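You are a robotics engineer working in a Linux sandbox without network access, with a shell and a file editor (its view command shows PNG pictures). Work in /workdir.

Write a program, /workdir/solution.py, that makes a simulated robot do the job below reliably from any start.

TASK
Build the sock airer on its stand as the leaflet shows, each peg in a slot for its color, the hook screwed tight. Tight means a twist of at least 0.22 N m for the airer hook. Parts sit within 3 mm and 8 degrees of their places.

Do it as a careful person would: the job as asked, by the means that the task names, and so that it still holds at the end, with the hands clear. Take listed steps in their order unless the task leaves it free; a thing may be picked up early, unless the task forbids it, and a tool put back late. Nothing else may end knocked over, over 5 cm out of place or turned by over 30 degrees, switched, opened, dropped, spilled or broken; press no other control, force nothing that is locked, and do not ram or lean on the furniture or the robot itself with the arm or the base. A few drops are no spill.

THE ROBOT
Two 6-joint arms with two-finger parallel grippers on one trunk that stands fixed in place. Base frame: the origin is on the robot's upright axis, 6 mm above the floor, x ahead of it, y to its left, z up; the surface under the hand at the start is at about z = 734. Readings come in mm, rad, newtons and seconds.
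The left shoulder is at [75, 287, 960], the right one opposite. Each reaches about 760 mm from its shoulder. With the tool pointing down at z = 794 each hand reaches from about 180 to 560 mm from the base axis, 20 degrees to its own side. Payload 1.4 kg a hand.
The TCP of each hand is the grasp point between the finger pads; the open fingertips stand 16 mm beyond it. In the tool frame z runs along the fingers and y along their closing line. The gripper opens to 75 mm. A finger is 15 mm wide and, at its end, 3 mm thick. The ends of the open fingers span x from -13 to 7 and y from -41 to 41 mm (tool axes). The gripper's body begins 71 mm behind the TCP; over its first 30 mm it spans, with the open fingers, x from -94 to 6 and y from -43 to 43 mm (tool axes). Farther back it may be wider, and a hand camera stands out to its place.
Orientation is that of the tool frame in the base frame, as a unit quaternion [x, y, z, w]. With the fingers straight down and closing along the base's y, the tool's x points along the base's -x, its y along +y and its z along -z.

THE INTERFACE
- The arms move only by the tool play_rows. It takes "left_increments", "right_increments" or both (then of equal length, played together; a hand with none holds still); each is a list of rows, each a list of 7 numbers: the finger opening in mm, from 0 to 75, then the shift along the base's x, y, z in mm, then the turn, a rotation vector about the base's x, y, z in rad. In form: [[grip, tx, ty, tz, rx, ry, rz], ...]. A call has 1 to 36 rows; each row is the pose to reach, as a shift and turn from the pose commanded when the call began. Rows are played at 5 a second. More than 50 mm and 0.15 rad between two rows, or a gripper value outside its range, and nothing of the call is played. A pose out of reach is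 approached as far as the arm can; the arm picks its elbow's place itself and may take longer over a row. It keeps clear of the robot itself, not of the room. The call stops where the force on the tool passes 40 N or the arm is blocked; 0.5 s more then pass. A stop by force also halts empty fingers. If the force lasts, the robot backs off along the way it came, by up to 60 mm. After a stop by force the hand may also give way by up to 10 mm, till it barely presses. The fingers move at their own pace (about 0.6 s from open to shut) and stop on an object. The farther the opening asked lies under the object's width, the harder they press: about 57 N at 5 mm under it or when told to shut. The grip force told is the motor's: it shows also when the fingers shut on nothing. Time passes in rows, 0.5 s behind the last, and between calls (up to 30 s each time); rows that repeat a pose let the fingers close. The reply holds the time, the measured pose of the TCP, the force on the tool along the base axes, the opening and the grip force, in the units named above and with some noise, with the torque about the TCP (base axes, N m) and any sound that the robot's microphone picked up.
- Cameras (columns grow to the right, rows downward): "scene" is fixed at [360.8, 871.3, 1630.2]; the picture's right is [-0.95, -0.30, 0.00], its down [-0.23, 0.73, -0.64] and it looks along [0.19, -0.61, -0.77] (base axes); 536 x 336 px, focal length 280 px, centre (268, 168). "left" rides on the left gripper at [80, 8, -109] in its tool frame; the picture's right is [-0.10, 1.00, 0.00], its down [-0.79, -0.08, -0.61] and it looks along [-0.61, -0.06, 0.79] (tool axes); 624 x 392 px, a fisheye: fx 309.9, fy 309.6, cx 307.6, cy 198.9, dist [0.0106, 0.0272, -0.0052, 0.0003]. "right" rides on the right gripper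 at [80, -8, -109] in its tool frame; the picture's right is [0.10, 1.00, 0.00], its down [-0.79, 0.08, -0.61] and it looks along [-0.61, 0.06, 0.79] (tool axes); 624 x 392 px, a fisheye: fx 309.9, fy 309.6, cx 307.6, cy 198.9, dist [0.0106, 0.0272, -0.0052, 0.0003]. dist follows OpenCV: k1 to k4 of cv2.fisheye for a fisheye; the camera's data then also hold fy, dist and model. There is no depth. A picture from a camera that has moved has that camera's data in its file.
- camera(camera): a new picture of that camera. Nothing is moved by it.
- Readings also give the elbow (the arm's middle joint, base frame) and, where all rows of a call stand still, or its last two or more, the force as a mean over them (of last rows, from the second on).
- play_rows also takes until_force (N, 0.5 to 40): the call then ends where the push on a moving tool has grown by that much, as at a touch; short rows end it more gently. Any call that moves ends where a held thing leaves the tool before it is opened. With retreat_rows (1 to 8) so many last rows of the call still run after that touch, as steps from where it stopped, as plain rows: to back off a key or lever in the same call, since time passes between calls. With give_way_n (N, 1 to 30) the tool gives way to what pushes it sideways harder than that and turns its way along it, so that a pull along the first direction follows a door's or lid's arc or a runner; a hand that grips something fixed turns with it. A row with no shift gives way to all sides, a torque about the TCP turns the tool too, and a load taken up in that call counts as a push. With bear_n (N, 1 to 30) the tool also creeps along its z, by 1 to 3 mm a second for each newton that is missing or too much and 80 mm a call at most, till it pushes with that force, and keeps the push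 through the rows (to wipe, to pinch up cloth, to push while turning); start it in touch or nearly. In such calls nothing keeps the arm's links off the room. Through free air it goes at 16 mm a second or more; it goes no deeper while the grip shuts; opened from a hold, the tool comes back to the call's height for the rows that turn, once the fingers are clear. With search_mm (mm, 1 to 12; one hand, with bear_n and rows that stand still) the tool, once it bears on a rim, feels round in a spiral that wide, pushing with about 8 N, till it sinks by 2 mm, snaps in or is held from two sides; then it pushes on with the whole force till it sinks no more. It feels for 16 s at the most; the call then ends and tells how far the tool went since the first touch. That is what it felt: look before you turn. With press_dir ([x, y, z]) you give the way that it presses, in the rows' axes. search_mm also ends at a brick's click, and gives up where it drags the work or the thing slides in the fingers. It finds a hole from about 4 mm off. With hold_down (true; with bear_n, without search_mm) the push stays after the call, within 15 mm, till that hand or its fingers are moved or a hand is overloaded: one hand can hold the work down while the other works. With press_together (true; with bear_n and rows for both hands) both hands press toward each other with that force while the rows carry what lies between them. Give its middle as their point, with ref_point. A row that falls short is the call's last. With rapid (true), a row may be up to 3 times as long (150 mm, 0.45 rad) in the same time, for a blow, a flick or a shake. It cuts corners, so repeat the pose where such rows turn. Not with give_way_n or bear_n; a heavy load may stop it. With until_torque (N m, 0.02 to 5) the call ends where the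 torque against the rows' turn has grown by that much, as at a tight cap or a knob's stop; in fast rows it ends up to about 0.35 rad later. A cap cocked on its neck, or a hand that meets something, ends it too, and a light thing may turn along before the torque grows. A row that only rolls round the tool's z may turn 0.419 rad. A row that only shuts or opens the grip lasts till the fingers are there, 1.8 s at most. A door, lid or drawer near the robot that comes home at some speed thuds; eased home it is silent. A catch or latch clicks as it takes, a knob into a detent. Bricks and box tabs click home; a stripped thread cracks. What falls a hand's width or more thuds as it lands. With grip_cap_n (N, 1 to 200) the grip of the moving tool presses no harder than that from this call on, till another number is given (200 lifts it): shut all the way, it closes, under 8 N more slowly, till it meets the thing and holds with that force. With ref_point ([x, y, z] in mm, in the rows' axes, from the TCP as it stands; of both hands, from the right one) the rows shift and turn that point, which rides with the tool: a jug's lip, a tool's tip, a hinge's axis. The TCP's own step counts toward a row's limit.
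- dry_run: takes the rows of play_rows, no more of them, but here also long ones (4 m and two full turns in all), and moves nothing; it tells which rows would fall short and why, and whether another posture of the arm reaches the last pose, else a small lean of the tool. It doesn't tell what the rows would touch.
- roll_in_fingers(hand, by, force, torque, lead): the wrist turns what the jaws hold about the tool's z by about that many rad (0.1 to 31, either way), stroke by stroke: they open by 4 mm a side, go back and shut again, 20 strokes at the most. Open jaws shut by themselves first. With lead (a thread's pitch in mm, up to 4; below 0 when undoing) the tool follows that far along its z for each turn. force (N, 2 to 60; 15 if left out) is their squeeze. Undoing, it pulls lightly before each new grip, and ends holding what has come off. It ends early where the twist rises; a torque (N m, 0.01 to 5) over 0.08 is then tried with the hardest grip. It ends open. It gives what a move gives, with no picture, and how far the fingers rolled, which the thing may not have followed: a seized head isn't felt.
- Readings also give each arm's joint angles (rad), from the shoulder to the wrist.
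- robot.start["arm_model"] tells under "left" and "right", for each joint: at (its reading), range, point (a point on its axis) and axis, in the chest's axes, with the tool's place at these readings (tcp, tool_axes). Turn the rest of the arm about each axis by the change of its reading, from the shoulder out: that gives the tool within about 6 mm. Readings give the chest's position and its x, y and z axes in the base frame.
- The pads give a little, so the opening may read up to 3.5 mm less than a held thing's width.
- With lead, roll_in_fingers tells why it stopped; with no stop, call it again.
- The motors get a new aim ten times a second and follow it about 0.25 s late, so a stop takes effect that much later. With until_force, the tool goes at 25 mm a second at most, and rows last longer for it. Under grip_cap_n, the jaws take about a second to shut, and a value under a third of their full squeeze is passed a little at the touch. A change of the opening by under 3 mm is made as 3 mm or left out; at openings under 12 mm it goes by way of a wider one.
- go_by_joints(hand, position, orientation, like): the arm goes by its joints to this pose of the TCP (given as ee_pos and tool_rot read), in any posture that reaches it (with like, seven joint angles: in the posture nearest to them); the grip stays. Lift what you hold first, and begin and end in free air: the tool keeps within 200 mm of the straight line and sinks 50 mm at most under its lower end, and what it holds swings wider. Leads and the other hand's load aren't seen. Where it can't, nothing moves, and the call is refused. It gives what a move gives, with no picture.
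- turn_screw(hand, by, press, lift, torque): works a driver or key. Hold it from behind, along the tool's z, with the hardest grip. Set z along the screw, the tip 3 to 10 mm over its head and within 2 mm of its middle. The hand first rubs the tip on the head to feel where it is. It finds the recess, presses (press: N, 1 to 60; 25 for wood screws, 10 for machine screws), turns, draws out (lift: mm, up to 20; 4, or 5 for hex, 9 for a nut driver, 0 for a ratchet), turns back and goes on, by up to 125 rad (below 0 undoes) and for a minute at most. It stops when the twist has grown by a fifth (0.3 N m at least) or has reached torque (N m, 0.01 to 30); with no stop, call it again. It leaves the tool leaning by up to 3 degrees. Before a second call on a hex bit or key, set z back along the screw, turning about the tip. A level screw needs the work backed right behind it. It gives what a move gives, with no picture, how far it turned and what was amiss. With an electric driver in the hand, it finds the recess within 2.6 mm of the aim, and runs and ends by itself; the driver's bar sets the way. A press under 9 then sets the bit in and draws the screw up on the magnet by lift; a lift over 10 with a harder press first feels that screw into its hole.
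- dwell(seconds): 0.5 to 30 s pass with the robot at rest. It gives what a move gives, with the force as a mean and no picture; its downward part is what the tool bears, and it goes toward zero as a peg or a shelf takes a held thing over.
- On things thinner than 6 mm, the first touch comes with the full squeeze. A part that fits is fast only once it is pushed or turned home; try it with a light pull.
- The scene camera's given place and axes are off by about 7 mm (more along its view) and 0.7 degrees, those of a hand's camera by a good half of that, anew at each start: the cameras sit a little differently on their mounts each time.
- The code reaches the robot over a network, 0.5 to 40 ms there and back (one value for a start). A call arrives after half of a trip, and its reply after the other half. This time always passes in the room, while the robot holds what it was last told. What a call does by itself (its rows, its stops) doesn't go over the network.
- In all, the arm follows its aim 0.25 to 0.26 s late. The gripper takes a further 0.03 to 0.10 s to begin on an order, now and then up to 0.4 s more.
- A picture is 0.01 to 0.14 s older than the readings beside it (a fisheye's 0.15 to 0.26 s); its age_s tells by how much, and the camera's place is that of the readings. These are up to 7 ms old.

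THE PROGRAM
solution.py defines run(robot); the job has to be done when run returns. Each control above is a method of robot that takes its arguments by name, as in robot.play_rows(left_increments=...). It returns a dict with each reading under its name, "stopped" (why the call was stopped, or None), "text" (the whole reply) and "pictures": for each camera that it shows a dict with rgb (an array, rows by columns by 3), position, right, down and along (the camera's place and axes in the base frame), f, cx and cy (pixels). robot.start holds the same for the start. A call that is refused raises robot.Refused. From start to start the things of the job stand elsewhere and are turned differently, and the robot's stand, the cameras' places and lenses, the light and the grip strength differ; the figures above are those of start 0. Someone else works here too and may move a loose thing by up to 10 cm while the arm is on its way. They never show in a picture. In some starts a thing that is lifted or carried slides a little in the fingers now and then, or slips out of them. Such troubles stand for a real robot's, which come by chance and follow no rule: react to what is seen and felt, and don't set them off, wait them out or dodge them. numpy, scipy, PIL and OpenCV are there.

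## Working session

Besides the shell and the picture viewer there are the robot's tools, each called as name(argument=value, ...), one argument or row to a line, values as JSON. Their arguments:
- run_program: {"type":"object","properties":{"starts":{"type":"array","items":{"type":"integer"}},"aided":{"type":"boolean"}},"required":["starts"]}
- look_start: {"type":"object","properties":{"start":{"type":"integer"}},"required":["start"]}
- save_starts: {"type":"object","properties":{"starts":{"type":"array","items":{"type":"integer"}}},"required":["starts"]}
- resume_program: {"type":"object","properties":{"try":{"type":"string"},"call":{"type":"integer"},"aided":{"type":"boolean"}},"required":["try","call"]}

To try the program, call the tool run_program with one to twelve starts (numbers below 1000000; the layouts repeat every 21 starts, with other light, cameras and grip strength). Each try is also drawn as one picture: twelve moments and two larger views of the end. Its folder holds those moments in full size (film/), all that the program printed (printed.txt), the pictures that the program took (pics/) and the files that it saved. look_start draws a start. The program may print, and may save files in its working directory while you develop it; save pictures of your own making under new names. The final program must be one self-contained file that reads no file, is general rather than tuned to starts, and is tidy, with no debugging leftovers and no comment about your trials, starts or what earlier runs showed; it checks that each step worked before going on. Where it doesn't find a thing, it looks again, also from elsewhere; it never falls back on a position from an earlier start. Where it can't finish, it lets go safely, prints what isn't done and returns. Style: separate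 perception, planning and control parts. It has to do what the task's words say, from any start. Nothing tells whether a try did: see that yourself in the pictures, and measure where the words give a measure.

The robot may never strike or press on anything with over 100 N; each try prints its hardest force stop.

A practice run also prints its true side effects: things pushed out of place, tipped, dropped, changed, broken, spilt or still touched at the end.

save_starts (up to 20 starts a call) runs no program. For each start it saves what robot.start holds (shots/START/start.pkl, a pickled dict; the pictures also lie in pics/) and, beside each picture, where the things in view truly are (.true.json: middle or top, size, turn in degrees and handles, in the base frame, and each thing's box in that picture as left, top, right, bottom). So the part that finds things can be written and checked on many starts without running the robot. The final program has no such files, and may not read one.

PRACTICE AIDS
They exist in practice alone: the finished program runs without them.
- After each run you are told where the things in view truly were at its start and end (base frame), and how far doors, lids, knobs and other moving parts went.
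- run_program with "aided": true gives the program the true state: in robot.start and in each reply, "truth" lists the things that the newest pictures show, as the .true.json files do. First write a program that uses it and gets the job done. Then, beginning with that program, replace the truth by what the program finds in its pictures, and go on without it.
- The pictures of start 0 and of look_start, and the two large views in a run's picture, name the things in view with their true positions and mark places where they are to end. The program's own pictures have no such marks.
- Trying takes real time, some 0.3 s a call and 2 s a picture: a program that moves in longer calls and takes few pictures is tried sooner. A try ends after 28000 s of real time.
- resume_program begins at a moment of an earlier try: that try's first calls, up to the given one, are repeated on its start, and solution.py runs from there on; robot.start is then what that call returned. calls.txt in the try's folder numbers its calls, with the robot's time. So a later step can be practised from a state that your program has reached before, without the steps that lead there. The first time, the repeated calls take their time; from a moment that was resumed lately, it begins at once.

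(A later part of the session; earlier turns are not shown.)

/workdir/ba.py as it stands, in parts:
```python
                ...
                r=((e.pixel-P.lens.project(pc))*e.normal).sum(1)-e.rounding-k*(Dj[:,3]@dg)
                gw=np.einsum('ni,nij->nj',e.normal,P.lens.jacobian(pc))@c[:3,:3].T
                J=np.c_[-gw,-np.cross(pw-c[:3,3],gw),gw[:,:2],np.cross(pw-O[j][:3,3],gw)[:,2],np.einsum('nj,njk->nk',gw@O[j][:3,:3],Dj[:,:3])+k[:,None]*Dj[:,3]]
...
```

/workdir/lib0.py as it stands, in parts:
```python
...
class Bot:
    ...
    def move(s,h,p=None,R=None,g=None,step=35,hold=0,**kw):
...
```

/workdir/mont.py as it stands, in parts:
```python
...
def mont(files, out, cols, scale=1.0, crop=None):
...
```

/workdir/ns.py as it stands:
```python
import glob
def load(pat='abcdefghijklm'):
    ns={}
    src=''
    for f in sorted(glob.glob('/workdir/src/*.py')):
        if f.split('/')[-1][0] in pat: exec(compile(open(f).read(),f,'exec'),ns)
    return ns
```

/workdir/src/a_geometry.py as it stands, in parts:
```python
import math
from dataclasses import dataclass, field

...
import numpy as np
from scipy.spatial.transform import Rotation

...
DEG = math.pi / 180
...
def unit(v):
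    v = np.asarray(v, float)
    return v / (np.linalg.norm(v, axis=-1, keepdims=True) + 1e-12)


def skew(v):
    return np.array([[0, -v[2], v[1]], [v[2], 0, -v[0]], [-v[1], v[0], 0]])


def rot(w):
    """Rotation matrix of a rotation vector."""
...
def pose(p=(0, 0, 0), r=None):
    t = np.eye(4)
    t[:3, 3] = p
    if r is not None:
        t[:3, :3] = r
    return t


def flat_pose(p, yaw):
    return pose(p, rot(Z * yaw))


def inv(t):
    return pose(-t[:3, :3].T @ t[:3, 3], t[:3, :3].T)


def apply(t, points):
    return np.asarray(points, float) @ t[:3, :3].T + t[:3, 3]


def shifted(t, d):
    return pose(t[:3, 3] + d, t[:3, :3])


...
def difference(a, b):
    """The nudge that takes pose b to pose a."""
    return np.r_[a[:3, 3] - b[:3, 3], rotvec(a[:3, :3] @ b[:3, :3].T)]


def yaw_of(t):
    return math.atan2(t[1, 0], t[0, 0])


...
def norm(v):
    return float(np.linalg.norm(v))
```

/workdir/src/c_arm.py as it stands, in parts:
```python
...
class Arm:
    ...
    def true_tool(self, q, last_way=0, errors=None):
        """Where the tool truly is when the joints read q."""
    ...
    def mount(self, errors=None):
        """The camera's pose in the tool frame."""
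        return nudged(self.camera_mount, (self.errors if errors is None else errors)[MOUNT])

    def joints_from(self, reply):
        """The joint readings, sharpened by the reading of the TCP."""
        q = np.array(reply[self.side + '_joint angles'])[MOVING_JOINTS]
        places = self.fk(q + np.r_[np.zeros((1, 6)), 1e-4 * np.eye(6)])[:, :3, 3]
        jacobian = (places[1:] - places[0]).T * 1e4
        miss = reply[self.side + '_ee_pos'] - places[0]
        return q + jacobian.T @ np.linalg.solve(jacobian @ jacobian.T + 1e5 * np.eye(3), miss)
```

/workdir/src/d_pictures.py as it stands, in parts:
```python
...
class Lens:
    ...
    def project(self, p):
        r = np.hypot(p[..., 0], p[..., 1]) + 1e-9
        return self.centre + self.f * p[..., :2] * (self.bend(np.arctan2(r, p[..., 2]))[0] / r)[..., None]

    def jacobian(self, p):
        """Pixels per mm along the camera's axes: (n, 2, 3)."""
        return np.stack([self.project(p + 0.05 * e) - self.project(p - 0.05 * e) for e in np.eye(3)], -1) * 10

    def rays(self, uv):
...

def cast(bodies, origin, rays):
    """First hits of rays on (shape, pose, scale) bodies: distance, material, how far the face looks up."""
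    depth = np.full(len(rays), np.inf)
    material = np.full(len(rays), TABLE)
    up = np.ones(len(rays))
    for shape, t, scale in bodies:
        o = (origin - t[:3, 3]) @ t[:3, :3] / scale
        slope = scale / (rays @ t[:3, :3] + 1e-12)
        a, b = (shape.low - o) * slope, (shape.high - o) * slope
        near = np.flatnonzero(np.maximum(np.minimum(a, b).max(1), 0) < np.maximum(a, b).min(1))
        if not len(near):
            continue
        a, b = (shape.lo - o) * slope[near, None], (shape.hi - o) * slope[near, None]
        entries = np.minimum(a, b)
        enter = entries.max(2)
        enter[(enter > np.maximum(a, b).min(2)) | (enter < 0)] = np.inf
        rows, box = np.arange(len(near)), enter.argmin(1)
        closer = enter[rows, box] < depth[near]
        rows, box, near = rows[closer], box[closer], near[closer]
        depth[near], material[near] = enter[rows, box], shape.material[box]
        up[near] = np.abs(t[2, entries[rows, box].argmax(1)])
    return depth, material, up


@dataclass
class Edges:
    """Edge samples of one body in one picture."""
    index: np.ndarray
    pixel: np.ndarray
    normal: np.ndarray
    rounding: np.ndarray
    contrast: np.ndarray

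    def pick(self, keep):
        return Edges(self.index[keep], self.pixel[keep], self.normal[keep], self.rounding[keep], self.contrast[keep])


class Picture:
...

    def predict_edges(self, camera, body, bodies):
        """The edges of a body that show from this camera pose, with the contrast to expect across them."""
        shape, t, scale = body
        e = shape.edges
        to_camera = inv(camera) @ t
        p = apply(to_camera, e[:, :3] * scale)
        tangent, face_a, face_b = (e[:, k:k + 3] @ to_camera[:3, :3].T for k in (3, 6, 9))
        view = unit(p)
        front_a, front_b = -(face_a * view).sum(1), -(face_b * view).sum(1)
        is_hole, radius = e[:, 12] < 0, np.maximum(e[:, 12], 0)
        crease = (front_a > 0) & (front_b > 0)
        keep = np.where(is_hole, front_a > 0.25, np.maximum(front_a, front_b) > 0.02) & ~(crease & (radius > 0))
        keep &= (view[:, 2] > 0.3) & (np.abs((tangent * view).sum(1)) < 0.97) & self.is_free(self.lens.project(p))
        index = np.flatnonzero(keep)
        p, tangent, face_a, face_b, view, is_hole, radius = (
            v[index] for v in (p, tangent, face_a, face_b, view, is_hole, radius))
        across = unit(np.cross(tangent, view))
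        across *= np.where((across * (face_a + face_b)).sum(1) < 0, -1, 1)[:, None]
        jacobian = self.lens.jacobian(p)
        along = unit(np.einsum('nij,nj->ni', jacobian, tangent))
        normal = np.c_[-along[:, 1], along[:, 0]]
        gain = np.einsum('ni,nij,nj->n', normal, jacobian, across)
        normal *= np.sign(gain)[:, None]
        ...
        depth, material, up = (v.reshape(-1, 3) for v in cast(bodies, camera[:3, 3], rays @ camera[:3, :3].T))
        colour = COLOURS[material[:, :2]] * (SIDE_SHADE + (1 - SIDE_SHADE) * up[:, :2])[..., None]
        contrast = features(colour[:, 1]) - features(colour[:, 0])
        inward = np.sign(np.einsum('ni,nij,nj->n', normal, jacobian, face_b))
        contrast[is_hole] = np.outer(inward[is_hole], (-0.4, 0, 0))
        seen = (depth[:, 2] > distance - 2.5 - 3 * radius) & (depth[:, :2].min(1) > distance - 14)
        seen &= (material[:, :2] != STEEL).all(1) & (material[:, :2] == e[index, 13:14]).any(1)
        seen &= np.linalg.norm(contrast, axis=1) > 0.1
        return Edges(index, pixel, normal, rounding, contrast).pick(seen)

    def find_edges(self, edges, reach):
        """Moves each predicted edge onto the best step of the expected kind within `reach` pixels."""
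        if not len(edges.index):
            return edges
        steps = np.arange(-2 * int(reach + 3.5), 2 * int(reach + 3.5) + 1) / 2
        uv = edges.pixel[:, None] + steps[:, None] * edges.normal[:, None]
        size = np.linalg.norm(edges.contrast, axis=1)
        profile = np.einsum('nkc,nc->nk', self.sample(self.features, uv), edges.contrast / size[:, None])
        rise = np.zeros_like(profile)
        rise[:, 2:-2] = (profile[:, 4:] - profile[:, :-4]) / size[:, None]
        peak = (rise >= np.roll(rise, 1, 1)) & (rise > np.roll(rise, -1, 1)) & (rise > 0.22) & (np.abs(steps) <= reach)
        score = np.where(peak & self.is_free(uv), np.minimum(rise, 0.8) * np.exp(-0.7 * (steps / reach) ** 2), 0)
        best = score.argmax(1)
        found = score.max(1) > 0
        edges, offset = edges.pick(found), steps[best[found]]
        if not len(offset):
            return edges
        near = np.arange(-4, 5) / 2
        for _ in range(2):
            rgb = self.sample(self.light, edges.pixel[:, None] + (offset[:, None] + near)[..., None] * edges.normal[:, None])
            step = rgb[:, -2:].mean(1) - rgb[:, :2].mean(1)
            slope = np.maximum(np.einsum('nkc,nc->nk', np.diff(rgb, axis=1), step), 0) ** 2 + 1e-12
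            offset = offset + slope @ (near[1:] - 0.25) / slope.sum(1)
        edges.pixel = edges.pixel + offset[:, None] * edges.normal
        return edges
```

View /workdir/v/a.png

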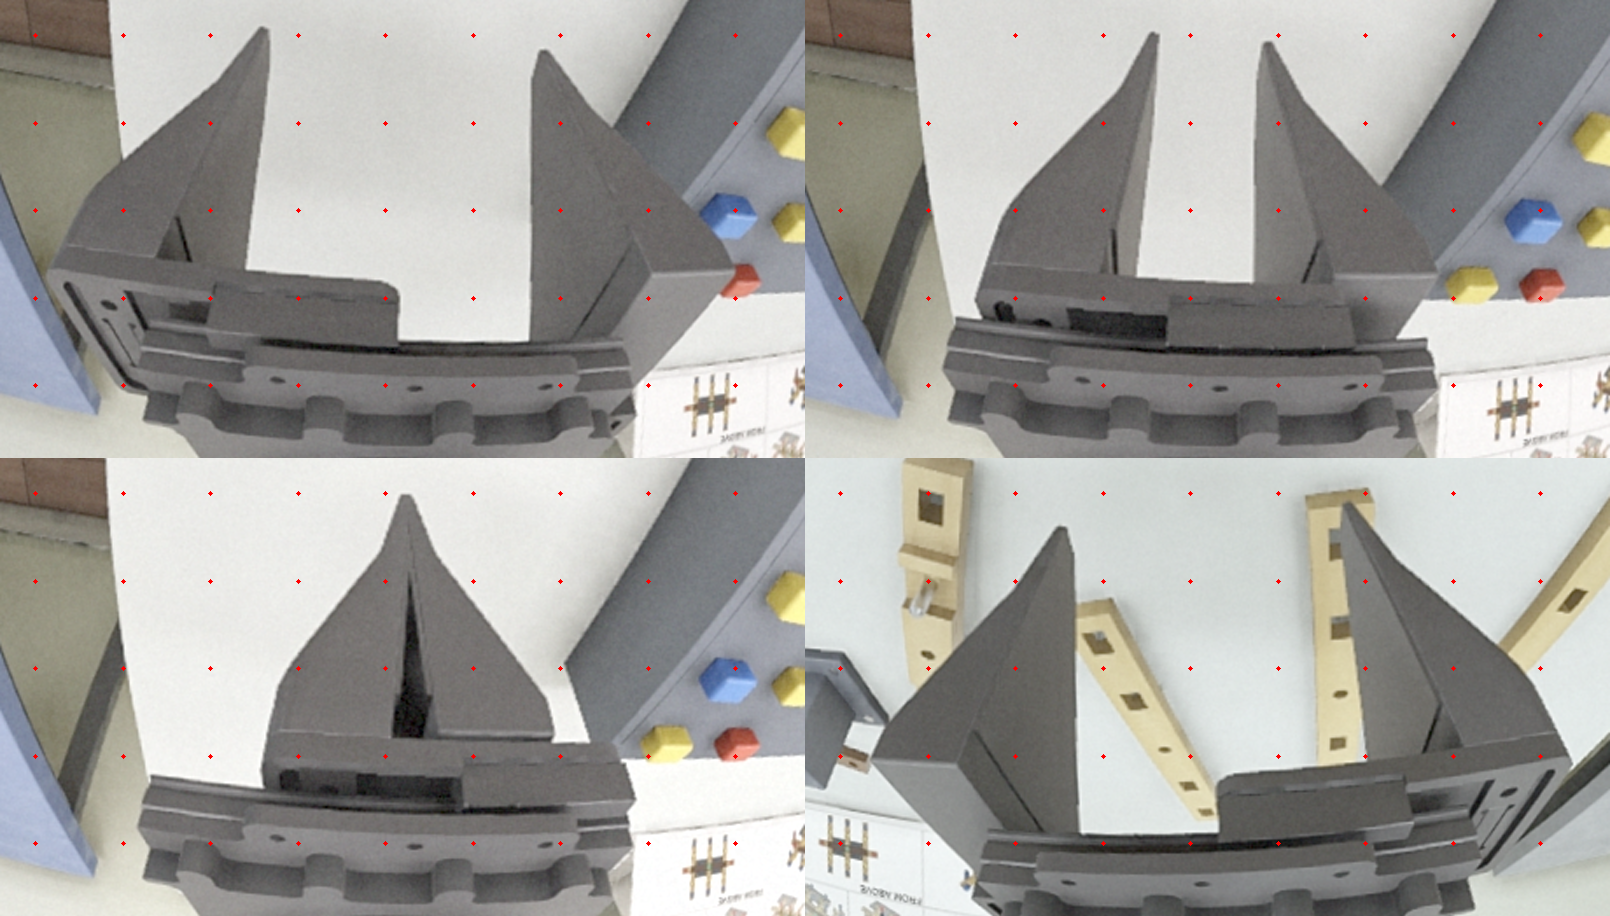

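```bash
cd /workdir && python3 - <<'EOF'
import re
s=open('src/a_geometry.py').read()
s=s.replace("from scipy.spatial.transform import Rotation","from scipy.spatial import ConvexHull\nfrom scipy.spatial.transform import Rotation").replace("import math\n","import itertools\nimport math\n")
open('src/a_geometry.py','w').write(s)
s=open('src/d_pictures.py').read()
a=s.index("def cast(");b=s.index("@dataclass\nclass Edges")
s=s[:a]+'''def cast(solids, origin, rays):
    """First hits of rays on (shape, pose, scale) solids: distance, material, how far the face looks up."""
    depth = np.full(len(rays), np.inf)
    material = np.full(len(rays), TABLE)
    up = np.ones(len(rays))
    for shape, t, scale in solids:
        o = (origin - t[:3, 3]) @ t[:3, :3] / scale
        d = rays @ t[:3, :3] / scale + 1e-12
        a, b = (shape.low - o) / d, (shape.high - o) / d
        near = np.flatnonzero(np.maximum(np.minimum(a, b).max(1), 0) < np.maximum(a, b).min(1))
        if not len(near):
            continue
        normals = shape.planes[..., :3]
        rate = np.einsum('skc,nc->nsk', normals, d[near]) + 1e-12
        crossing = -(normals @ o + shape.planes[..., 3]) / rate
        entries = np.where(rate < 0, crossing, -np.inf)
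        enter = entries.max(2)
        enter[(enter > np.where(rate > 0, crossing, np.inf).min(2)) | (enter < 0)] = np.inf
        rows, piece = np.arange(len(near)), enter.argmin(1)
        closer = enter[rows, piece] < depth[near]
        rows, piece, near = rows[closer], piece[closer], near[closer]
        depth[near], material[near] = enter[rows, piece], shape.material[piece]
        up[near] = np.abs(normals[piece, entries[rows, piece].argmax(1)] @ t[2, :3])
    return depth, material, up


'''+s[b:]
s=s.replace("def predict_edges(self, camera, body, bodies):","def predict_edges(self, camera, solid, solids):").replace("shape, t, scale = body","shape, t, scale = solid").replace("cast(bodies,","cast(solids,")
s=s.replace("        index = np.flatnonzero(keep)\n","        index = np.flatnonzero(keep)\n")
open('src/d_pictures.py','w').write(s)
EOF
cat > src/b_shapes.py <<'EOF'
# =============================================================================
# The kit. Sizes are those of a kit of scale 1; the scale is measured at run time.
# =============================================================================

TABLE, WOOD, BROWN, DARK, STEEL, YELLOW, BLUE, RED, GREEN = range(9)


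def corners(lo, hi):
    return np.array(list(itertools.product(*zip(lo, hi))), float)


def ring(radius, z, x=0.0, sides=12, phase=0.0):
    a = (np.arange(sides) + phase) * 2 * math.pi / sides
    return np.c_[x + radius * np.cos(a), radius * np.sin(a), np.full(sides, z)]


class Shape:
    """Convex pieces for hiding and collisions, and edge samples for fitting pictures.

    An edge sample is a row: point, tangent, the two face normals, rounding radius (-1: a hole's rim), material.
    """

    def __init__(self):
        self.pieces, self.planes, self.material, self.edges = [], [], [], []

    def solid(self, points, material):
        hull = ConvexHull(points)
        self.pieces.append(hull.points)
        self.planes.append(np.unique(hull.equations.round(6) + 0.0, axis=0))
        self.material.append(material)
        return hull

    def edge(self, a, b, face_a, face_b, material, radius=0.0, spacing=4.0):
        a, b = np.array(a, float), np.array(b, float)
        count = int(max(1, min(40, round(norm(b - a) / spacing))))
        inset = radius * (np.array(face_a) + face_b)
        for t in (np.arange(count) + 1) / (count + 1):
            self.edges.append([*(a + t * (b - a) - inset), *unit(b - a), *face_a, *face_b, radius, material])

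    def outline(self, points, material, radius=0.0, spacing=4.0):
        hull = ConvexHull(points)
        normals = hull.equations[:, :3]
        for i, (triangle, neighbours) in enumerate(zip(hull.simplices, hull.neighbors)):
            for k, j in enumerate(neighbours):
                if i < j and normals[i] @ normals[j] < 0.9995:
                    a, b = hull.points[np.delete(triangle, k)]
                    trim = radius * unit(b - a)
                    self.edge(a + trim, b - trim, normals[i], normals[j], material, radius, spacing)

    def add(self, points, material, radius=0.0, spacing=4.0):
        self.solid(points, material)
        self.outline(points, material, radius, spacing)

    def slotted_strip(self, length, height, slots):
        half, side, (sx, sy) = length / 2, STRIP_WIDTH / 2, np.array(SLOT) / 2
        self.outline(corners((-half, -side, 0), (half, side, height)), WOOD)
        cuts = [-half] + [x + d for x in slots for d in (-sx, sx)] + [half]
        for a, b in zip(cuts[::2], cuts[1::2]):
            self.solid(corners((a, -sy, 0), (b, sy, height)), WOOD)
        for s in (-1, 1):
            self.solid(corners((-half, s * sy, 0), (half, s * side, height)), WOOD)
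            for x in slots:
                self.edge((x - sx, s * sy, height), (x + sx, s * sy, height), Z, -s * Y, WOOD, spacing=3.5)
                self.edge((x + s * sx, -sy, height), (x + s * sx, sy, height), Z, -s * X, WOOD, spacing=2.5)

    def hole(self, x, z, radius, material):
        for out in ring(1, 0):
            self.edges.append([*(radius * out + (x, 0, z)), -out[1], out[0], 0, *Z, *-out, -1.0, material])

    def pin(self, x, bottom, top):
        self.solid(np.r_[ring(PIN_RADIUS, bottom, x, 4, 0.5), ring(PIN_RADIUS, top, x, 4, 0.5)] * (1, 1.4, 1), STEEL)

    def done(self):
        most = max(map(len, self.planes))
        self.planes = np.array([p[np.arange(most) % len(p)] for p in self.planes])
        self.lo, self.hi = (np.array([f(p, axis=0) for p in self.pieces]) for f in (np.min, np.max))
        self.low, self.high = self.lo.min(0), self.hi.max(0)
        self.material, self.edges = np.array(self.material), np.array(self.edges, float).reshape(-1, 14)
        return self


STRIP_WIDTH, SLOT, PIN_RADIUS = 28.0, (18.0, 12.2), 4.0
BAR_LENGTH, BAR_HEIGHT, INNER_SLOT, OUTER_SLOT = 270.0, 12.0, 60.0, 115.0
SPINE_LENGTH, SPINE_HEIGHT, SPINE_BLOCKS, END_SLOT, NOTCH_PITCH, NOTCH_WIDTH = 336.0, 14.0, 22.0, 148.0, 100.0, 29.4
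SIDE_PIN_TOP, STUD_TOP = 36.0, 47.0
COVER_LENGTH, COVER_HEIGHT = 228.0, 10.0
POST_PITCH, POST_TOP, POST_PIN_TOP = 50.0, 75.0, 97.0
RACK_SIZE, RACK_PITCH = (216.0, 200.0, 66.0), (54.0, 50.0)
RACK_PEGS = ((YELLOW, BLUE, YELLOW, BLUE), (BLUE, RED, BLUE, YELLOW), (YELLOW, BLUE, YELLOW, BLUE), (None, None, RED, YELLOW))
CAP, PEG_REACH = (22.0, 16.0, 14.0), 60.0
KNOB_RADIUS, KNOB_HEIGHT, LOOP_CENTRE, LOOP_RADIUS = 15.0, 16.0, 55.0, 16.0


def make_bar():
    shape = Shape()
    shape.slotted_strip(BAR_LENGTH, BAR_HEIGHT, (-OUTER_SLOT, -INNER_SLOT, INNER_SLOT, OUTER_SLOT))
    shape.hole(0, BAR_HEIGHT, 4.5, WOOD)
    return shape.done()


def make_spine():
    shape, side = Shape(), STRIP_WIDTH / 2
    shape.slotted_strip(SPINE_LENGTH, SPINE_HEIGHT, (-END_SLOT, END_SLOT))
    for s in (-1, 1):
        for a, b in ((NOTCH_WIDTH / 2, NOTCH_PITCH - NOTCH_WIDTH / 2), (NOTCH_PITCH + NOTCH_WIDTH / 2, 124)):
            shape.add(corners((s * a, -side, SPINE_HEIGHT), (s * b, side, SPINE_BLOCKS)), WOOD, spacing=6)
        shape.hole(s * POST_PITCH, SPINE_BLOCKS, 4.4, WOOD)
        shape.pin(s * NOTCH_PITCH, SPINE_HEIGHT, SIDE_PIN_TOP)
    shape.pin(0, SPINE_HEIGHT, STUD_TOP)
    return shape.done()


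def make_cover():
    shape = Shape()
    shape.add(corners((-COVER_LENGTH / 2, -STRIP_WIDTH / 2, 0), (COVER_LENGTH / 2, STRIP_WIDTH / 2, COVER_HEIGHT)), BROWN)
    for x in (-NOTCH_PITCH, 0, NOTCH_PITCH):
        shape.hole(x, COVER_HEIGHT, 4.5, BROWN)
    return shape.done()


def make_stand():
    shape = Shape()
    shape.add(corners((-85, -40, 0), (85, 40, 10)), DARK, 1.0, 7)
    for x in (-POST_PITCH, POST_PITCH):
        shape.add(corners((x - 15, -25, 0), (x + 15, 25, POST_TOP)), DARK, 1.0, 5)
        shape.pin(x, POST_TOP, POST_PIN_TOP)
    return shape.done()


def make_rack():
    shape, (x, y, z) = Shape(), np.array(RACK_SIZE) * (0.5, 0.5, 1)
    shape.add(corners((-x, -y, z - 10), (x, y, z)), DARK, spacing=10)
    for s in (-1, 1):
        shape.add(corners((s * x, -y, 0), (s * (x - 8), y, z - 10)), DARK, spacing=14)
    return shape.done()


def make_peg(colour):
    """Its origin is under the cap, where it rests on a slot."""
    shape, (x, y, z) = Shape(), np.array(CAP) * (0.5, 0.5, 1)
    shape.add(corners((-x, -y, 0), (x, y, z)), colour, 2.0, 3.5)
    shape.add(np.r_[corners((-8, -5, -45), (8, 5, 0)), corners((-4, -5, -PEG_REACH), (4, 5, -PEG_REACH + 1))], colour)
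    return shape.done()


def make_hook():
    """Its origin is in the knob's open face; the loop lies in the x-z plane."""
    shape = Shape()
    shape.add(np.r_[ring(KNOB_RADIUS, 0), ring(KNOB_RADIUS, KNOB_HEIGHT), ring(8, 23)], GREEN)
    return shape.done()


BAR, SPINE, COVER, STAND, RACK, HOOK = make_bar(), make_spine(), make_cover(), make_stand(), make_rack(), make_hook()
PEGS = {colour: make_peg(colour) for colour in (YELLOW, BLUE, RED)}
RACK_SLOTS = [(np.array([(i - 1.5) * RACK_PITCH[0], (j - 1.5) * RACK_PITCH[1], RACK_SIZE[2]]), colour)
              for j, row in enumerate(RACK_PEGS) for i, colour in enumerate(row) if colour]
EOF
cat > src/e_world.py <<'EOF'
# =============================================================================
# Perception 2: one Kalman filter over the arms' errors, the kit's scale and every body's pose.
# =============================================================================

PIXEL_SIGMA = 0.5
FULL_WEIGHT_EDGES = 40


def sigmas(x, y, z, roll, pitch, yaw):
    return np.array([x, y, z, roll * DEG, pitch * DEG, yaw * DEG])


@dataclass(eq=False)
class Body:
    """A thing whose pose is kept relative to its parent: the table (None), another body or an arm."""
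    name: str
    shape: Shape
    block: slice
    parent: object = None
    local: np.ndarray = None
    sigma: np.ndarray = None

    @property
    def root(self):
        return self.parent.root if isinstance(self.parent, Body) else self


@dataclass
class Posture:
    """What an arm reads, and the way each joint last went."""
    q: np.ndarray
    last_way: np.ndarray
    gap: float


@dataclass
class View:
    arm: Arm
    posture: Posture
    picture: Picture
    support: dict = field(default_factory=dict)


class World:
    SCALE, HEIGHT = 2 * len(ERROR_SIGMA), 2 * len(ERROR_SIGMA) + 1

    def __init__(self, start, table_guess):
        n = len(ERROR_SIGMA)
        self.arms = {side: Arm(start, side) for side in HANDS}
        self.blocks = {self.arms[side]: slice(k * n, (k + 1) * n) for k, side in enumerate(HANDS)}
        self.postures, self.last_seen_from = {}, {}
        self.bodies = []
        self.sigma = np.r_[ERROR_SIGMA, ERROR_SIGMA, 0.06, 10.0]
        self.cov = np.diag(self.sigma ** 2)
        self.set_state(np.r_[np.zeros(2 * n), 1.0, table_guess])

    def set_state(self, x):
        self.x = x
        self.scale, self.table = x[self.SCALE], x[self.HEIGHT]
        for arm, block in self.blocks.items():
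            arm.errors = x[block]

    # ----- bodies

    def add(self, name, shape, parent, local, sigma):
        body = Body(name, shape, slice(len(self.x), len(self.x) + 6))
        self.set_state(np.r_[self.x, np.zeros(6)])
        self.cov = np.pad(self.cov, (0, 6))
        self.attach(body, parent, local, sigma)
        return body

    def attach(self, body, parent, local, sigma):
        """Gives a body a new place, forgetting what was known of the old one."""
        body.parent, body.local, body.sigma = parent, np.array(local), sigma
        self.cov[body.block] = 0
        self.cov[:, body.block] = 0
        self.loosen(body, sigma)
        if body not in self.bodies:
            self.bodies.append(body)

    def loosen(self, body, sigma):
        self.cov[body.block, body.block] += np.diag(sigma ** 2)

    def lose(self, body):
        if body in self.bodies:
            self.bodies.remove(body)

    def local_pose(self, body):
        d = self.x[body.block]
        return body.local @ pose(d[:3], rot(d[3:]))

    def sized(self, t):
        return pose(t[:3, 3] * self.scale, t[:3, :3])

    def tool(self, arm):
        posture = self.postures[arm]
        return arm.true_tool(posture.q, posture.last_way)

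    def pose_of(self, body):
        local = self.local_pose(body)
        if body.parent is None:
            return shifted(local, Z * self.table)
        if isinstance(body.parent, Arm):
            return self.tool(body.parent) @ local
        return self.pose_of(body.parent) @ self.sized(local)

    def solid(self, body):
        return body.shape, self.pose_of(body), self.scale

    def camera(self, view):
        return view.arm.true_tool(view.posture.q, view.posture.last_way) @ view.arm.mount()

    # ----- how things move with the state: rows are a twist about the world's origin, and growth

    @staticmethod
    def twist_at(point):
        return np.block([[np.eye(3), skew(point)], [np.zeros((3, 3)), np.eye(3)]])

    def arm_motion(self, arm, posture, with_mount):
        def place(errors):
            t = arm.true_tool(posture.q, posture.last_way, errors)
            return t @ arm.mount(errors) if with_mount else t

        here = place(arm.errors)
        steps = np.array([place(arm.errors + step) for step in 1e-5 * np.eye(len(ERROR_SIGMA))])
        spin = steps[:, :3, :3] @ here[:3, :3].T
        motion = np.zeros((7, len(self.x)))
        motion[:6, self.blocks[arm]] = self.twist_at(here[:3, 3]) @ np.c_[
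            steps[:, :3, 3] - here[:3, 3], spin[:, 2, 1], spin[:, 0, 2], spin[:, 1, 0]].T * 1e5
        return motion

    def body_motion(self, body, tool_motions):
        t = self.pose_of(body)
        if isinstance(body.parent, Body):
            motion = self.body_motion(body.parent, tool_motions)
        else:
            motion = np.zeros((7, len(self.x)))
            if body.parent is None:
                motion[2, self.HEIGHT] = 1
            else:
                if body.parent not in tool_motions:
                    tool_motions[body.parent] = self.arm_motion(body.parent, self.postures[body.parent], False)
                motion += tool_motions[body.parent]
            motion[:3, self.SCALE], motion[6, self.SCALE] = -t[:3, 3] / self.scale, 1 / self.scale
        motion[:6, body.block] = self.twist_at(t[:3, 3]) @ np.kron(np.eye(2), t[:3, :3])
        return motion

    def relative_motions(self, view, bodies):
        camera, tools = self.arm_motion(view.arm, view.posture, True), {}
        return {body: self.body_motion(body, tools) - camera for body in bodies}

    # ----- measuring

    def arrive(self, view):
        """What an arm's error model doesn't explain changes as the arm goes elsewhere."""
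        before = self.last_seen_from.get(view.arm)
        self.last_seen_from[view.arm] = view.posture.q
        if before is not None:
            distance = norm(view.posture.q - before)
            kept = math.exp(-distance / 0.6 - min(0.08, 40 * distance))
            block = np.arange(len(self.x))[self.blocks[view.arm]][DRIFT]
            self.x[block] *= kept
            self.cov[block] *= kept
            self.cov[:, block] *= kept
            self.cov[block, block] += (1 - kept ** 2) * ERROR_SIGMA[DRIFT] ** 2

    def residuals(self, view, body, edges):
        """How far found edges lie from the model's, and how that goes with the body's motion."""
        camera, lens = self.camera(view), view.picture.lens
        points = apply(self.pose_of(body), edges.point * self.scale)
        seen = apply(inv(camera), points)
        miss = ((edges.pixel - lens.project(seen)) * edges.normal).sum(1) - edges.rounding
        gain = np.einsum('ni,nij->nj', edges.normal, lens.jacobian(seen)) @ camera[:3, :3].T
        return miss, np.c_[gain, np.cross(points, gain), (points * gain).sum(1)]

    def solve(self, view, matches, prior, spreads):
        """Moves the state to the best fit of prior and edges; returns the information in the edges."""
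        motions = self.relative_motions(view, matches)
        information = np.zeros_like(self.cov)
        for spread in spreads:
            information, pull = np.zeros_like(self.cov), np.zeros(len(self.x))
            for body, edges in matches.items():
                miss, gain = self.residuals(view, body, edges)
                weight = 1 / (1 + (miss / (2 * spread)) ** 2) ** 2
                weight *= min(1, FULL_WEIGHT_EDGES / (weight.sum() + 1e-9)) / spread ** 2
                used = np.flatnonzero(np.any(motions[body], axis=0))
                rows = gain @ motions[body][:, used]
                information[np.ix_(used, used)] += rows.T @ (rows * weight[:, None])
                pull[used] += rows.T @ (weight * miss)
            pull += information @ (self.x - prior)
            self.set_state(prior + self.cov @ np.linalg.solve(np.eye(len(prior)) + information @ self.cov, pull))
        return information

    def commit(self, information):
        cov = np.linalg.solve(np.eye(len(self.x)) + self.cov @ information, self.cov)
        self.cov = (cov + cov.T) / 2
        for body in self.bodies:
            body.local = self.local_pose(body)
            self.x[body.block] = 0

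    def fit_points(self, view, body, points, pixels, spread):
        """Fits points of a body, in its own frame, to where they show."""
        n, prior = len(points), self.x.copy()
        edges = Edges(np.tile(points, (2, 1)), np.zeros((2 * n, 3)), np.tile(pixels, (2, 1)), np.repeat(np.eye(2), n, 0),
                      np.zeros(2 * n), np.zeros((2 * n, 3)))
        for factor in (30, 8, 2, 1):
            information = self.solve(view, {body: edges}, prior, [factor * spread])
        self.commit(information)

    def fit(self, view, bodies=None, reaches=(7, 3.5, 2)):
        """Fits the model's edges to a picture. A body that doesn't show as expected is left out."""
        bodies = list(self.bodies if bodies is None else bodies)
        prior, picture = self.x.copy(), view.picture
        while True:
            for reach in reaches:
                camera, solids = self.camera(view), {body: self.solid(body) for body in self.bodies}
                expected = {body: picture.predict_edges(camera, solids[body], solids.values()) for body in bodies}
                expected = {body: edges for body, edges in expected.items() if len(edges.point) >= 6}
                matches = {body: picture.find_edges(edges, reach) for body, edges in expected.items()}
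                information = self.solve(view, matches, prior, [max(PIXEL_SIGMA, reach / k) for k in (2.5, 4, 7)])
            for body, edges in matches.items():
                view.support[body] = Support.of(expected[body], edges.pick(np.abs(self.residuals(view, body, edges)[0]) < 1.2))
            bodies = [body for body in matches if view.support[body].share > 0.4]
            if len(bodies) == len(matches):
                return self.commit(information)
            self.set_state(prior.copy())

    def start_over(self):
        """Keeps the estimates as starting values but forgets how sure they were."""
        sigma = np.r_[self.sigma, np.zeros(len(self.x) - len(self.sigma))]
        for body in self.bodies:
            sigma[body.block] = body.sigma
        self.cov = np.diag(sigma ** 2)

    def anchor(self, body):
        """Pins the frame to the table and to a body that doesn't move."""
        information = np.zeros_like(self.cov)
        for k, sigma in ((self.HEIGHT, 0.01), (body.block.start, 0.01), (body.block.start + 1, 0.01), (body.block.start + 5, 1e-4)):
            information[k, k] = sigma ** -2
        self.commit(information)


@dataclass
class Support:
    """How many edges of a body should show in a picture, and what share of them does; also for its crosswise edges alone."""
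    count: int = 0
    share: float = 0.0
    cross_count: int = 0
    cross_share: float = 0.0

    @staticmethod
    def of(expected, found):
        cross, cross_found = (int((np.abs(edges.tangent[:, 0]) < 0.7).sum()) for edges in (expected, found))
        return Support(len(expected.point), len(found.point) / len(expected.point), cross, cross_found / max(cross, 1))
EOF
python3 - <<'EOF'
s=open('/workdir/src/d_pictures.py').read()
s=s.replace('''    """Edge samples of one body in one picture."""
    index: np.ndarray
''','''    """Edge samples of one body in one picture. Point and tangent are in the body's frame."""
    point: np.ndarray
    tangent: np.ndarray
''').replace("return Edges(self.index[keep], self.pixel[keep], self.normal[keep], self.rounding[keep], self.contrast[keep])","return Edges(*(values[keep] for values in vars(self).values()))")
s=s.replace("Edges(index, pixel, normal, rounding, contrast)","Edges(e[index, :3], e[index, 3:6], pixel, normal, rounding, contrast)").replace("if not len(edges.index):","if not len(edges.point):")
open('/workdir/src/d_pictures.py','w').write(s)
EOF
cat > src/f_detect.py <<'EOF'
# =============================================================================
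# Perception 3: finding things of which nothing is known yet.
# =============================================================================

def colour_masks(picture):
    _, yellowness, redness = np.moveaxis(picture.features, -1, 0)
    bright = picture.rgb.max(2) > 0.25
    masks = {YELLOW: (yellowness > 0.7) & (redness < 0.25) & (redness > -0.05),
             BLUE: (yellowness < -0.45) & (redness < -0.2),
             RED: redness > 0.7,
             GREEN: (redness < -0.25) & (yellowness > -0.15)}
    return {colour: mask & picture.free & (bright | (colour == GREEN)) for colour, mask in masks.items()}


def blobs(picture, camera, height, colours, sizes):
    """Patches of a colour whose size, at this height, is within the given range: colour, pixel, place."""
    found, masks = [], colour_masks(picture)
    for colour in colours:
        mask = cv2.morphologyEx(masks[colour].astype(np.uint8), cv2.MORPH_OPEN, np.ones((3, 3), np.uint8))
        _, _, stats, centres = cv2.connectedComponentsWithStats(mask)
        for area, pixel in zip(stats[1:, 4], centres[1:]):
            ray = camera[:3, :3] @ picture.lens.rays(pixel)
            distance = (height - camera[2, 3]) / min(ray[2], -1e-3)
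            if area >= 15 and sizes[0] < math.sqrt(area) * distance / picture.lens.f[0] < sizes[1]:
                found.append((colour, pixel, camera[:3, 3] + distance * ray))
    return found


def find_rack(picture, camera, table):
    """Matches the pattern of peg caps. Returns the rack's pose on the table, cap centres in its frame, and their pixels."""
    caps = np.array([slot + Z * CAP[2] / 2 for slot, _ in RACK_SLOTS])
    found = blobs(picture, camera, table + caps[0, 2], PEGS, (12, 32))
    if len(found) < 7:
        return None
    model, seen = caps[:, 0] + 1j * caps[:, 1], np.array([complex(*place[:2]) for _, _, place in found])
    alike = np.array([colour for _, colour in RACK_SLOTS])[:, None] == [colour for colour, _, _ in found]
    best = (6, None)
    for (a, i), (b, j) in itertools.combinations(np.argwhere(alike), 2):
        if not 0 < abs(model[a] - model[b]) < 120:
            continue
        turn = (seen[i] - seen[j]) / (model[a] - model[b])
        if 0.75 < abs(turn) < 1.35:
            origin = seen[i] - turn * model[a]
            distance = np.where(alike, np.abs((origin + turn * model)[:, None] - seen), np.inf)
            score = np.maximum(0, 1 - (distance.min(1) / 22) ** 2).sum()
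            if score > best[0]:
                best = score, (origin, turn, distance)
    if best[1] is None:
        return None
    origin, turn, distance = best[1]
    matched = distance.min(1) < 18
    pixels = np.array([pixel for _, pixel, _ in found])[distance.argmin(1)]
    return flat_pose((origin.real, origin.imag, 0), np.angle(turn)), caps[matched], pixels[matched]
EOF
cat > t3.py <<'EOF'
import ns,pickle,numpy as np,time,cv2
N=ns.load('abcdef');globals().update({k:v for k,v in N.items() if not k.startswith('_')})
np.set_printoptions(precision=2,suppress=True,linewidth=200)
s,pics=pickle.load(open('cal0.pkl','rb'))
def gmask(h):
    st=np.array([p['rgb'].max(2) for p in pics[:35]+pics[40:75] if p['h']==h])
    m=(np.percentile(st,92,axis=0)<115).astype(np.uint8);m[345:,130:500]=1
    m=cv2.morphologyEx(m,cv2.MORPH_CLOSE,np.ones((15,15),np.uint8))
    return cv2.dilate(m,np.ones((7,7),np.uint8))==0
free={h:gmask(h) for h in HANDS}
W=World(s,734.)
def campose(p): return pose(p['position'],Rotation.from_matrix(np.array([p['right'],p['down'],p['along']]).T).as_matrix())
for h,A in W.arms.items(): A.camera_mount=inv(A.fk(A.joints_from(s)))@campose(s['pictures'][h])
views=[];prev={}
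for p in pics:
    A=W.arms[p['h']];q=A.joints_from(p['read']);way=np.sign(q-prev.get(A,q));prev[A]=q
    views.append(View(A,Posture(q,way,p['read'][p['h']+'_finger_gap']),Picture(p,free[p['h']])))
rack=None;used=[]
for v in views[40:74]+views[:34]:
    if sum(u.arm is v.arm for u in used)>=4: continue
    t=time.time();f=find_rack(v.picture,W.camera(v),W.table)
    if not f: continue
    if rack is None:
        rack=W.add('rack',RACK,None,f[0],sigmas(40,40,.1,.05,.05,10))
        pegs=[W.add('peg',PEGS[c],rack,pose(p),sigmas(.5,.5,.15,.7,.7,1)) for p,c in RACK_SLOTS]
    W.arrive(v);W.fit_points(v,rack,f[1],f[2],2.);W.fit(v);used.append(v)
    print(v.arm.side,len(f[1]),round(W.scale,4),round(W.table,1),W.pose_of(rack)[:3,3],v.arm.errors[OFFSET]/DEG,round(v.support[rack].share,2),round(time.time()-t,2))
W.start_over()
for v in used: W.arrive(v);W.fit(v)
print(round(W.scale,4),round(W.table,1),W.pose_of(rack)[:3,3],yaw_of(W.pose_of(rack))/DEG)
T=W.pose_of(rack)@inv(flat_pose((467.5,-205,W.table),-96*DEG))
B=[W.add(n,sh,None,T@flat_pose((x,y,0),a*DEG),sigmas(10,10,.1,.1,.05,3)) for n,sh,x,y,a in [('bar',BAR,584,619,-18),('bar',BAR,648,400,9),('bar',BAR,593,510,5),('spine',SPINE,574,265,-25),('cover',COVER,648,19,-120),('stand',STAND,581,110,84)]]
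for v in views[40:74]+views[:34]:
    t=time.time();W.arrive(v);c=W.camera(v);W.fit(v)
    print(v.arm.side,difference(W.camera(v),c)*[1,1,1,57,57,57],round(W.scale,4),[(b.name[:3],round(x.share,2),round(x.cross_share,2)) for b,x in v.support.items() if b.name!='peg'],round(time.time()-t,2))
for A in W.arms.values():
    for nm in('BASE','OFFSET','SAG','PLAY','BACKLASH','MOUNT'): print(nm,A.errors[N[nm]]*(57.3 if nm not in('BASE','MOUNT') else np.array([1,1,1,57.3,57.3,57.3])))
pickle.dump((W.x,W.cov,[(b.local) for b in W.bodies],{h:A.camera_mount for h,A in W.arms.items()}),open('w0.pkl','wb'))
EOF
OMP_NUM_THREADS=1 python3 t3.py > t3.out; head -24 t3.out; sed -n 44,56p t3.out; tail -14 t3.out
```

```text
right 13 0.9993 728.2 [ 446.14 -213.23  728.19] [-0.81  0.02  1.29  3.15 -0.63 -1.63] 0.93 0.32
right 7 0.9778 729.5 [ 448.23 -210.94  729.51] [-1.25  0.88  1.12  2.12 -1.67 -3.15] 0.92 0.29
right 8 0.9695 732.2 [ 446.76 -212.81  732.18] [-1.11  0.47  0.99  3.13 -1.33 -3.51] 1.0 0.27
right 11 0.9686 733.0 [ 445.87 -213.3   733.01] [-1.14 -0.15  1.11  3.23 -1.56 -3.65] 0.88 0.3
left 7 0.9717 733.8 [ 448.55 -210.97  733.76] [ 0.7   0.23  0.26  0.01 -0.01 -0.07] 0.91 0.31
left 7 0.9771 732.7 [ 449.86 -211.84  732.68] [ 0.65 -0.02  0.34 -0.19 -0.05 -0.31] 0.98 0.24
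left 7 0.9813 733.7 [ 450.15 -211.89  733.73] [ 0.75 -0.26  0.08  0.05 -0.39 -0.03] 0.86 0.28
left 7 0.9817 733.8 [ 450.41 -211.75  733.82] [ 0.75 -0.24  0.01  0.23 -0.38 -0.01] 0.93 0.31
0.9799 735.6 [ 449.49 -212.05  735.6 ] -97.32406621421218
right [ 0.97  1.48  0.    0.06 -0.01  0.13] 0.9804 [('rac', 0.93, 1.0), ('spi', 0.95, 1.0), ('cov', 0.99, 0.96), ('sta', 0.97, 0.95)] 0.3
right [ 0.29  0.21  0.19 -0.16 -0.26  0.05] 0.9825 [('rac', 0.95, 0.96), ('bar', 0.83, 0.91), ('bar', 0.91, 0.89), ('bar', 0.87, 0.81), ('spi', 0.89, 0.79), ('cov', 0.92, 0.8), ('sta', 0.93, 0.9)] 0.34
right [ 0.42  0.15  0.66 -0.04  0.1   0.02] 0.9825 [('rac', 0.98, 0.92), ('sta', 1.0, 1.0)] 0.24
right [-0.43  0.36  0.3  -0.05 -0.07  0.05] 0.9824 [('rac', 0.89, 0.89), ('bar', 0.95, 0.67), ('bar', 0.74, 0.82), ('bar', 0.82, 0.71), ('spi', 0.79, 0.66), ('cov', 0.63, 0.9), ('sta', 1.0, 1.0)] 0.33
right [-0.06 -0.6  -0.03  0.15  0.07  0.02] 0.983 [('rac', 1.0, 1.0), ('sta', 1.0, 1.0)] 0.26
right [-0.   -0.64  1.26  0.08  0.31  0.09] 0.9828 [('rac', 0.97, 1.0), ('spi', 0.96, 0.92), ('cov', 0.93, 0.98), ('sta', 0.89, 0.84)] 0.29
right [-0.14  0.18 -0.29 -0.01  0.    0.04] 0.9837 [('rac', 0.97, 0.98), ('bar', 0.87, 0.89), ('bar', 1.0, 1.0), ('spi', 0.82, 0.74), ('cov', 0.97, 0.95), ('sta', 0.91, 0.85)] 0.33
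right [-0.47 -0.6  -0.13 -0.11 -0.5   0.12] 0.9848 [('rac', 0.74, 0.97), ('bar', 0.69, 0.43), ('spi', 0.91, 0.88), ('cov', 0.7, 0.89), ('sta', 1.0, 1.0)] 0.3
right [-3.04 -0.68  0.48 -0.5   0.43  0.47] 0.9878 [('rac', 1.0, 1.0), ('bar', 0.93, 0.9), ('spi', 0.92, 0.86), ('cov', 0.8, 0.93), ('sta', 0.99, 0.97)] 0.17
right [ 0.34  1.81  2.24  0.15 -0.51 -0.09] 0.988 [('rac', 1.0, 1.0), ('bar', 0.94, 0.92), ('bar', 0.96, 0.94), ('bar', 0.92, 0.94), ('spi', 0.96, 0.84), ('cov', 1.0, 1.0), ('sta', 0.89, 0.84)] 0.28
right [-0.02  0.61 -0.9  -0.13  0.2   0.16] 0.9886 [('rac', 0.73, 0.47), ('bar', 0.84, 0.74), ('bar', 0.68, 0.69), ('bar', 0.61, 0.38), ('spi', 0.85, 0.73), ('cov', 1.0, 1.0), ('sta', 1.0, 1.0)] 0.35
right [ 0.05 -0.87  0.17 -0.08  0.12  0.2 ] 0.9884 [('rac', 0.85, 1.0), ('bar', 0.92, 0.9), ('bar', 0.94, 0.86), ('spi', 0.93, 0.9), ('cov', 0.99, 1.0), ('sta', 0.94, 0.91)] 0.32
right [ 0.35  0.55 -0.39  0.01 -0.05 -0.17] 0.9882 [('rac', 1.0, 1.0)] 0.24
right [ 0.61 -0.18  0.62  0.14  0.15  0.16] 0.9881 [('rac', 1.0, 1.0), ('cov', 0.98, 0.96)] 0.25
right [-0.14  0.94 -0.06 -0.24 -0.05  0.03] 0.988 [('rac', 0.89, 0.74), ('bar', 0.94, 0.89), ('bar', 0.93, 0.95), ('bar', 0.92, 0.93), ('spi', 0.94, 0.84), ('cov', 0.98, 0.93), ('sta', 0.94, 0.93)] 0.34
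left [ 2.38 -0.41 -0.21 -0.28  0.16  0.23] 0.9935 [('bar', 0.99, 1.0), ('bar', 0.95, 0.91), ('bar', 0.93, 0.94), ('spi', 0.59, 0.64)] 0.15
left [ 0.32 -0.08 -0.16  0.   -0.03 -0.05] 0.9935 [('rac', 0.91, 1.0), ('spi', 0.99, 0.98), ('cov', 1.0, 1.0), ('sta', 0.79, 0.7)] 0.3
left [-0.3   0.76  0.98 -0.12 -0.01  0.08] 0.9935 [('bar', 0.86, 0.8), ('bar', 1.0, 1.0), ('spi', 0.91, 0.81), ('cov', 1.0, 1.0), ('sta', 0.71, 0.27)] 0.16
left [ 0.15  0.17 -0.66 -0.06  0.03 -0.07] 0.9935 [('rac', 1.0, 1.0), ('bar', 0.99, 1.0), ('spi', 0.96, 0.9), ('cov', 1.0, 1.0), ('sta', 0.83, 0.75)] 0.26
left [-0.78  0.03 -0.42  0.03 -0.1  -0.03] 0.9935 [('rac', 1.0, 1.0), ('bar', 0.97, 0.97), ('bar', 0.95, 0.97), ('bar', 0.93, 0.95), ('spi', 0.98, 0.96), ('cov', 0.96, 0.86), ('sta', 0.88, 0.81)] 0.21
left [-0.42 -0.55  0.02 -0.16  0.1   0.46] 0.9936 [('rac', 1.0, 1.0), ('spi', 0.87, 0.97), ('cov', 1.0, 1.0), ('sta', 0.85, 0.79)] 0.19
left [ 0.18  0.97 -0.45  0.2  -0.07 -0.45] 0.9935 [('rac', 1.0, 1.0), ('bar', 0.82, 0.78), ('bar', 1.0, 0.99), ('bar', 0.95, 0.95), ('spi', 0.98, 0.92), ('cov', 1.0, 1.0), ('sta', 0.91, 0.86)] 0.31
left [-0.11 -0.91  0.38  0.15 -0.02 -0.01] 0.9935 [('rac', 0.94, 0.93), ('spi', 1.0, 1.0), ('cov', 0.94, 0.83), ('sta', 0.88, 0.82)] 0.44
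left [-0.45 -0.52 -0.29  0.11  0.04 -0.01] 0.9936 [('rac', 1.0, 1.0), ('cov', 1.0, 1.0), ('sta', 0.8, 0.74)] 0.18
left [ 0.04  0.12  0.   -0.    0.02  0.04] 0.9936 [('rac', 0.98, 1.0), ('bar', 0.91, 0.94), ('bar', 0.97, 0.94), ('bar', 0.94, 0.9), ('spi', 0.96, 0.91), ('cov', 1.0, 1.0), ('sta', 0.93, 0.88)] 0.34
left [-0.19 -0.23  0.31  0.07  0.01 -0.14] 0.9936 [('rac', 0.89, 0.88), ('bar', 0.95, 0.95), ('bar', 0.96, 0.91), ('bar', 1.0, 1.0), ('spi', 0.98, 0.95), ('cov', 1.0, 1.0), ('sta', 0.88, 0.8)] 0.42
left [-0.27 -0.49  0.34 -0.02 -0.05  0.1 ] 0.9935 [('bar', 0.95, 0.94), ('spi', 0.97, 0.89), ('cov', 0.98, 1.0), ('sta', 0.82, 0.72)] 0.16
left [ 0.12 -0.15 -0.44  0.1  -0.03  0.04] 0.9934 [('rac', 0.93, 1.0), ('cov', 1.0, 1.0), ('sta', 0.86, 0.77)] 0.27
left [-0.75 -0.32 -0.16 -0.02 -0.08 -0.14] 0.992 [('rac', 1.0, 1.0), ('bar', 1.0, 1.0), ('bar', 0.91, 0.91), ('bar', 0.95, 1.0), ('spi', 0.96, 0.9), ('cov', 0.96, 0.84), ('sta', 0.91, 0.87)] 0.2
left [-0.33  0.51 -0.42 -0.09 -0.15  0.09] 0.9922 [('rac', 0.93, 0.93), ('spi', 0.93, 0.95), ('cov', 0.98, 0.95), ('sta', 0.92, 0.89)] 0.32
BASE [-1.39 -0.27  2.42 -0.06 -1.07 -0.23]
OFFSET [ 0.53  0.42  0.13  0.39 -0.23  0.22]
SAG [0.   0.03 0.06 0.14 0.15 0.04]
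PLAY [0.   0.   0.   0.13 0.12 0.11]
BACKLASH [ 0.09  0.01 -0.01  0.02  0.04  0.07]
MOUNT [-0.63  0.71 -1.26 -0.04 -0.04 -0.02]
BASE [ 5.38 -4.14 -6.48 -0.17 -0.55 -0.2 ]
OFFSET [-0.62 -0.02 -0.39  6.05 -1.74 -3.43]
SAG [ 0.    0.04 -0.17  0.42 -0.16 -0.04]
PLAY [ 0.    0.    0.    0.16  0.14 -0.07]
BACKLASH [0.12 0.05 0.03 0.05 0.05 0.04]
MOUNT [-3.15 -2.7  -5.93 -0.47 -0.34 -0.01]
```

```bash
cd /workdir && cat > t4.py <<'EOF'
src=open('t3.py').read()
exec(src.split("rack=None;used=[]")[0])
x,cov,loc,mounts=pickle.load(open('w0.pkl','rb'))
rack=W.add('rack',RACK,None,loc[0],sigmas(40,40,.1,.05,.05,10))
pegs=[W.add('peg',PEGS[c],rack,loc[1+k],sigmas(.5,.5,.15,.7,.7,1)) for k,(p,c) in enumerate(RACK_SLOTS)]
B=[W.add(n,sh,None,loc[15+k],sigmas(10,10,.1,.1,.05,3)) for k,(n,sh) in enumerate([('bar',BAR),('bar',BAR),('bar',BAR),('spine',SPINE),('cover',COVER),('stand',STAND)])]
W.set_state(x);W.cov=cov
s5,log=pickle.load(open('runs/005_start0/log.pkl','rb'))
last={};V5=[];prev={}
for k,(what,cmd,r) in enumerate(log):
    if what[0]=='move': last.update(r)
    else:
        h=what[1];A=W.arms[h];q=A.joints_from(last);way=np.sign(q-prev.get(A,q));prev[A]=q
        v=View(A,Posture(q,way,75),Picture(r['pictures'][h],free[h]));v.k=k+1;v.rgb=r['pictures'][h]['rgb'];V5.append(v)
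def rect(v,T,u,w,U,V,k=6,g=.6):
    a,b=np.meshgrid(np.arange(U[0],U[1],1/k),np.arange(V[1],V[0],-1/k))
    P=apply(T,W.scale*(a[...,None]*np.array(u)+b[...,None]*np.array(w)))
    uv=v.picture.lens.project(apply(inv(v.cam),P)).astype(np.float32)
    im=cv2.remap(np.ascontiguousarray((255*(v.rgb[...,::-1]/255.)**g).astype(np.uint8)),uv,None,cv2.INTER_CUBIC)
    for x in range(int(np.ceil(U[0]/5))*5,int(U[1]),5):
        for y in range(int(np.ceil(V[0]/5))*5,int(V[1]),5):
            c=(int((x-U[0])*k),int((V[1]-y)*k))
            cv2.circle(im,c,2 if x%10==0 and y%10==0 else 1,(255,0,0) if x==0 or y==0 else (0,0,255),-1)
    return im
if __name__=='__main__':
    from mont import mont
    ims=[]
    for v in V5:
        if v.k in(33,35,40):
            W.arrive(v);W.fit(v,[rack]+B);v.cam=W.camera(v);print(v.k,v.support.get(rack),apply(inv(W.pose_of(rack)),v.cam[:3,3]))
            for j in(1,2,3): ims.append(rect(v,W.pose_of(pegs[j])@pose((0,-5,0)),X,Z,(-17,17),(-68,18),k=5.2))
    mont(ims,'v/a.png',9,1)
EOF
OMP_NUM_THREADS=1 python3 t4.py
```

```text
35 Support(count=66, share=0.6818181818181818, cross_count=22, cross_share=0.9090909090909091) [  11.85 -223.77  121.05]
```

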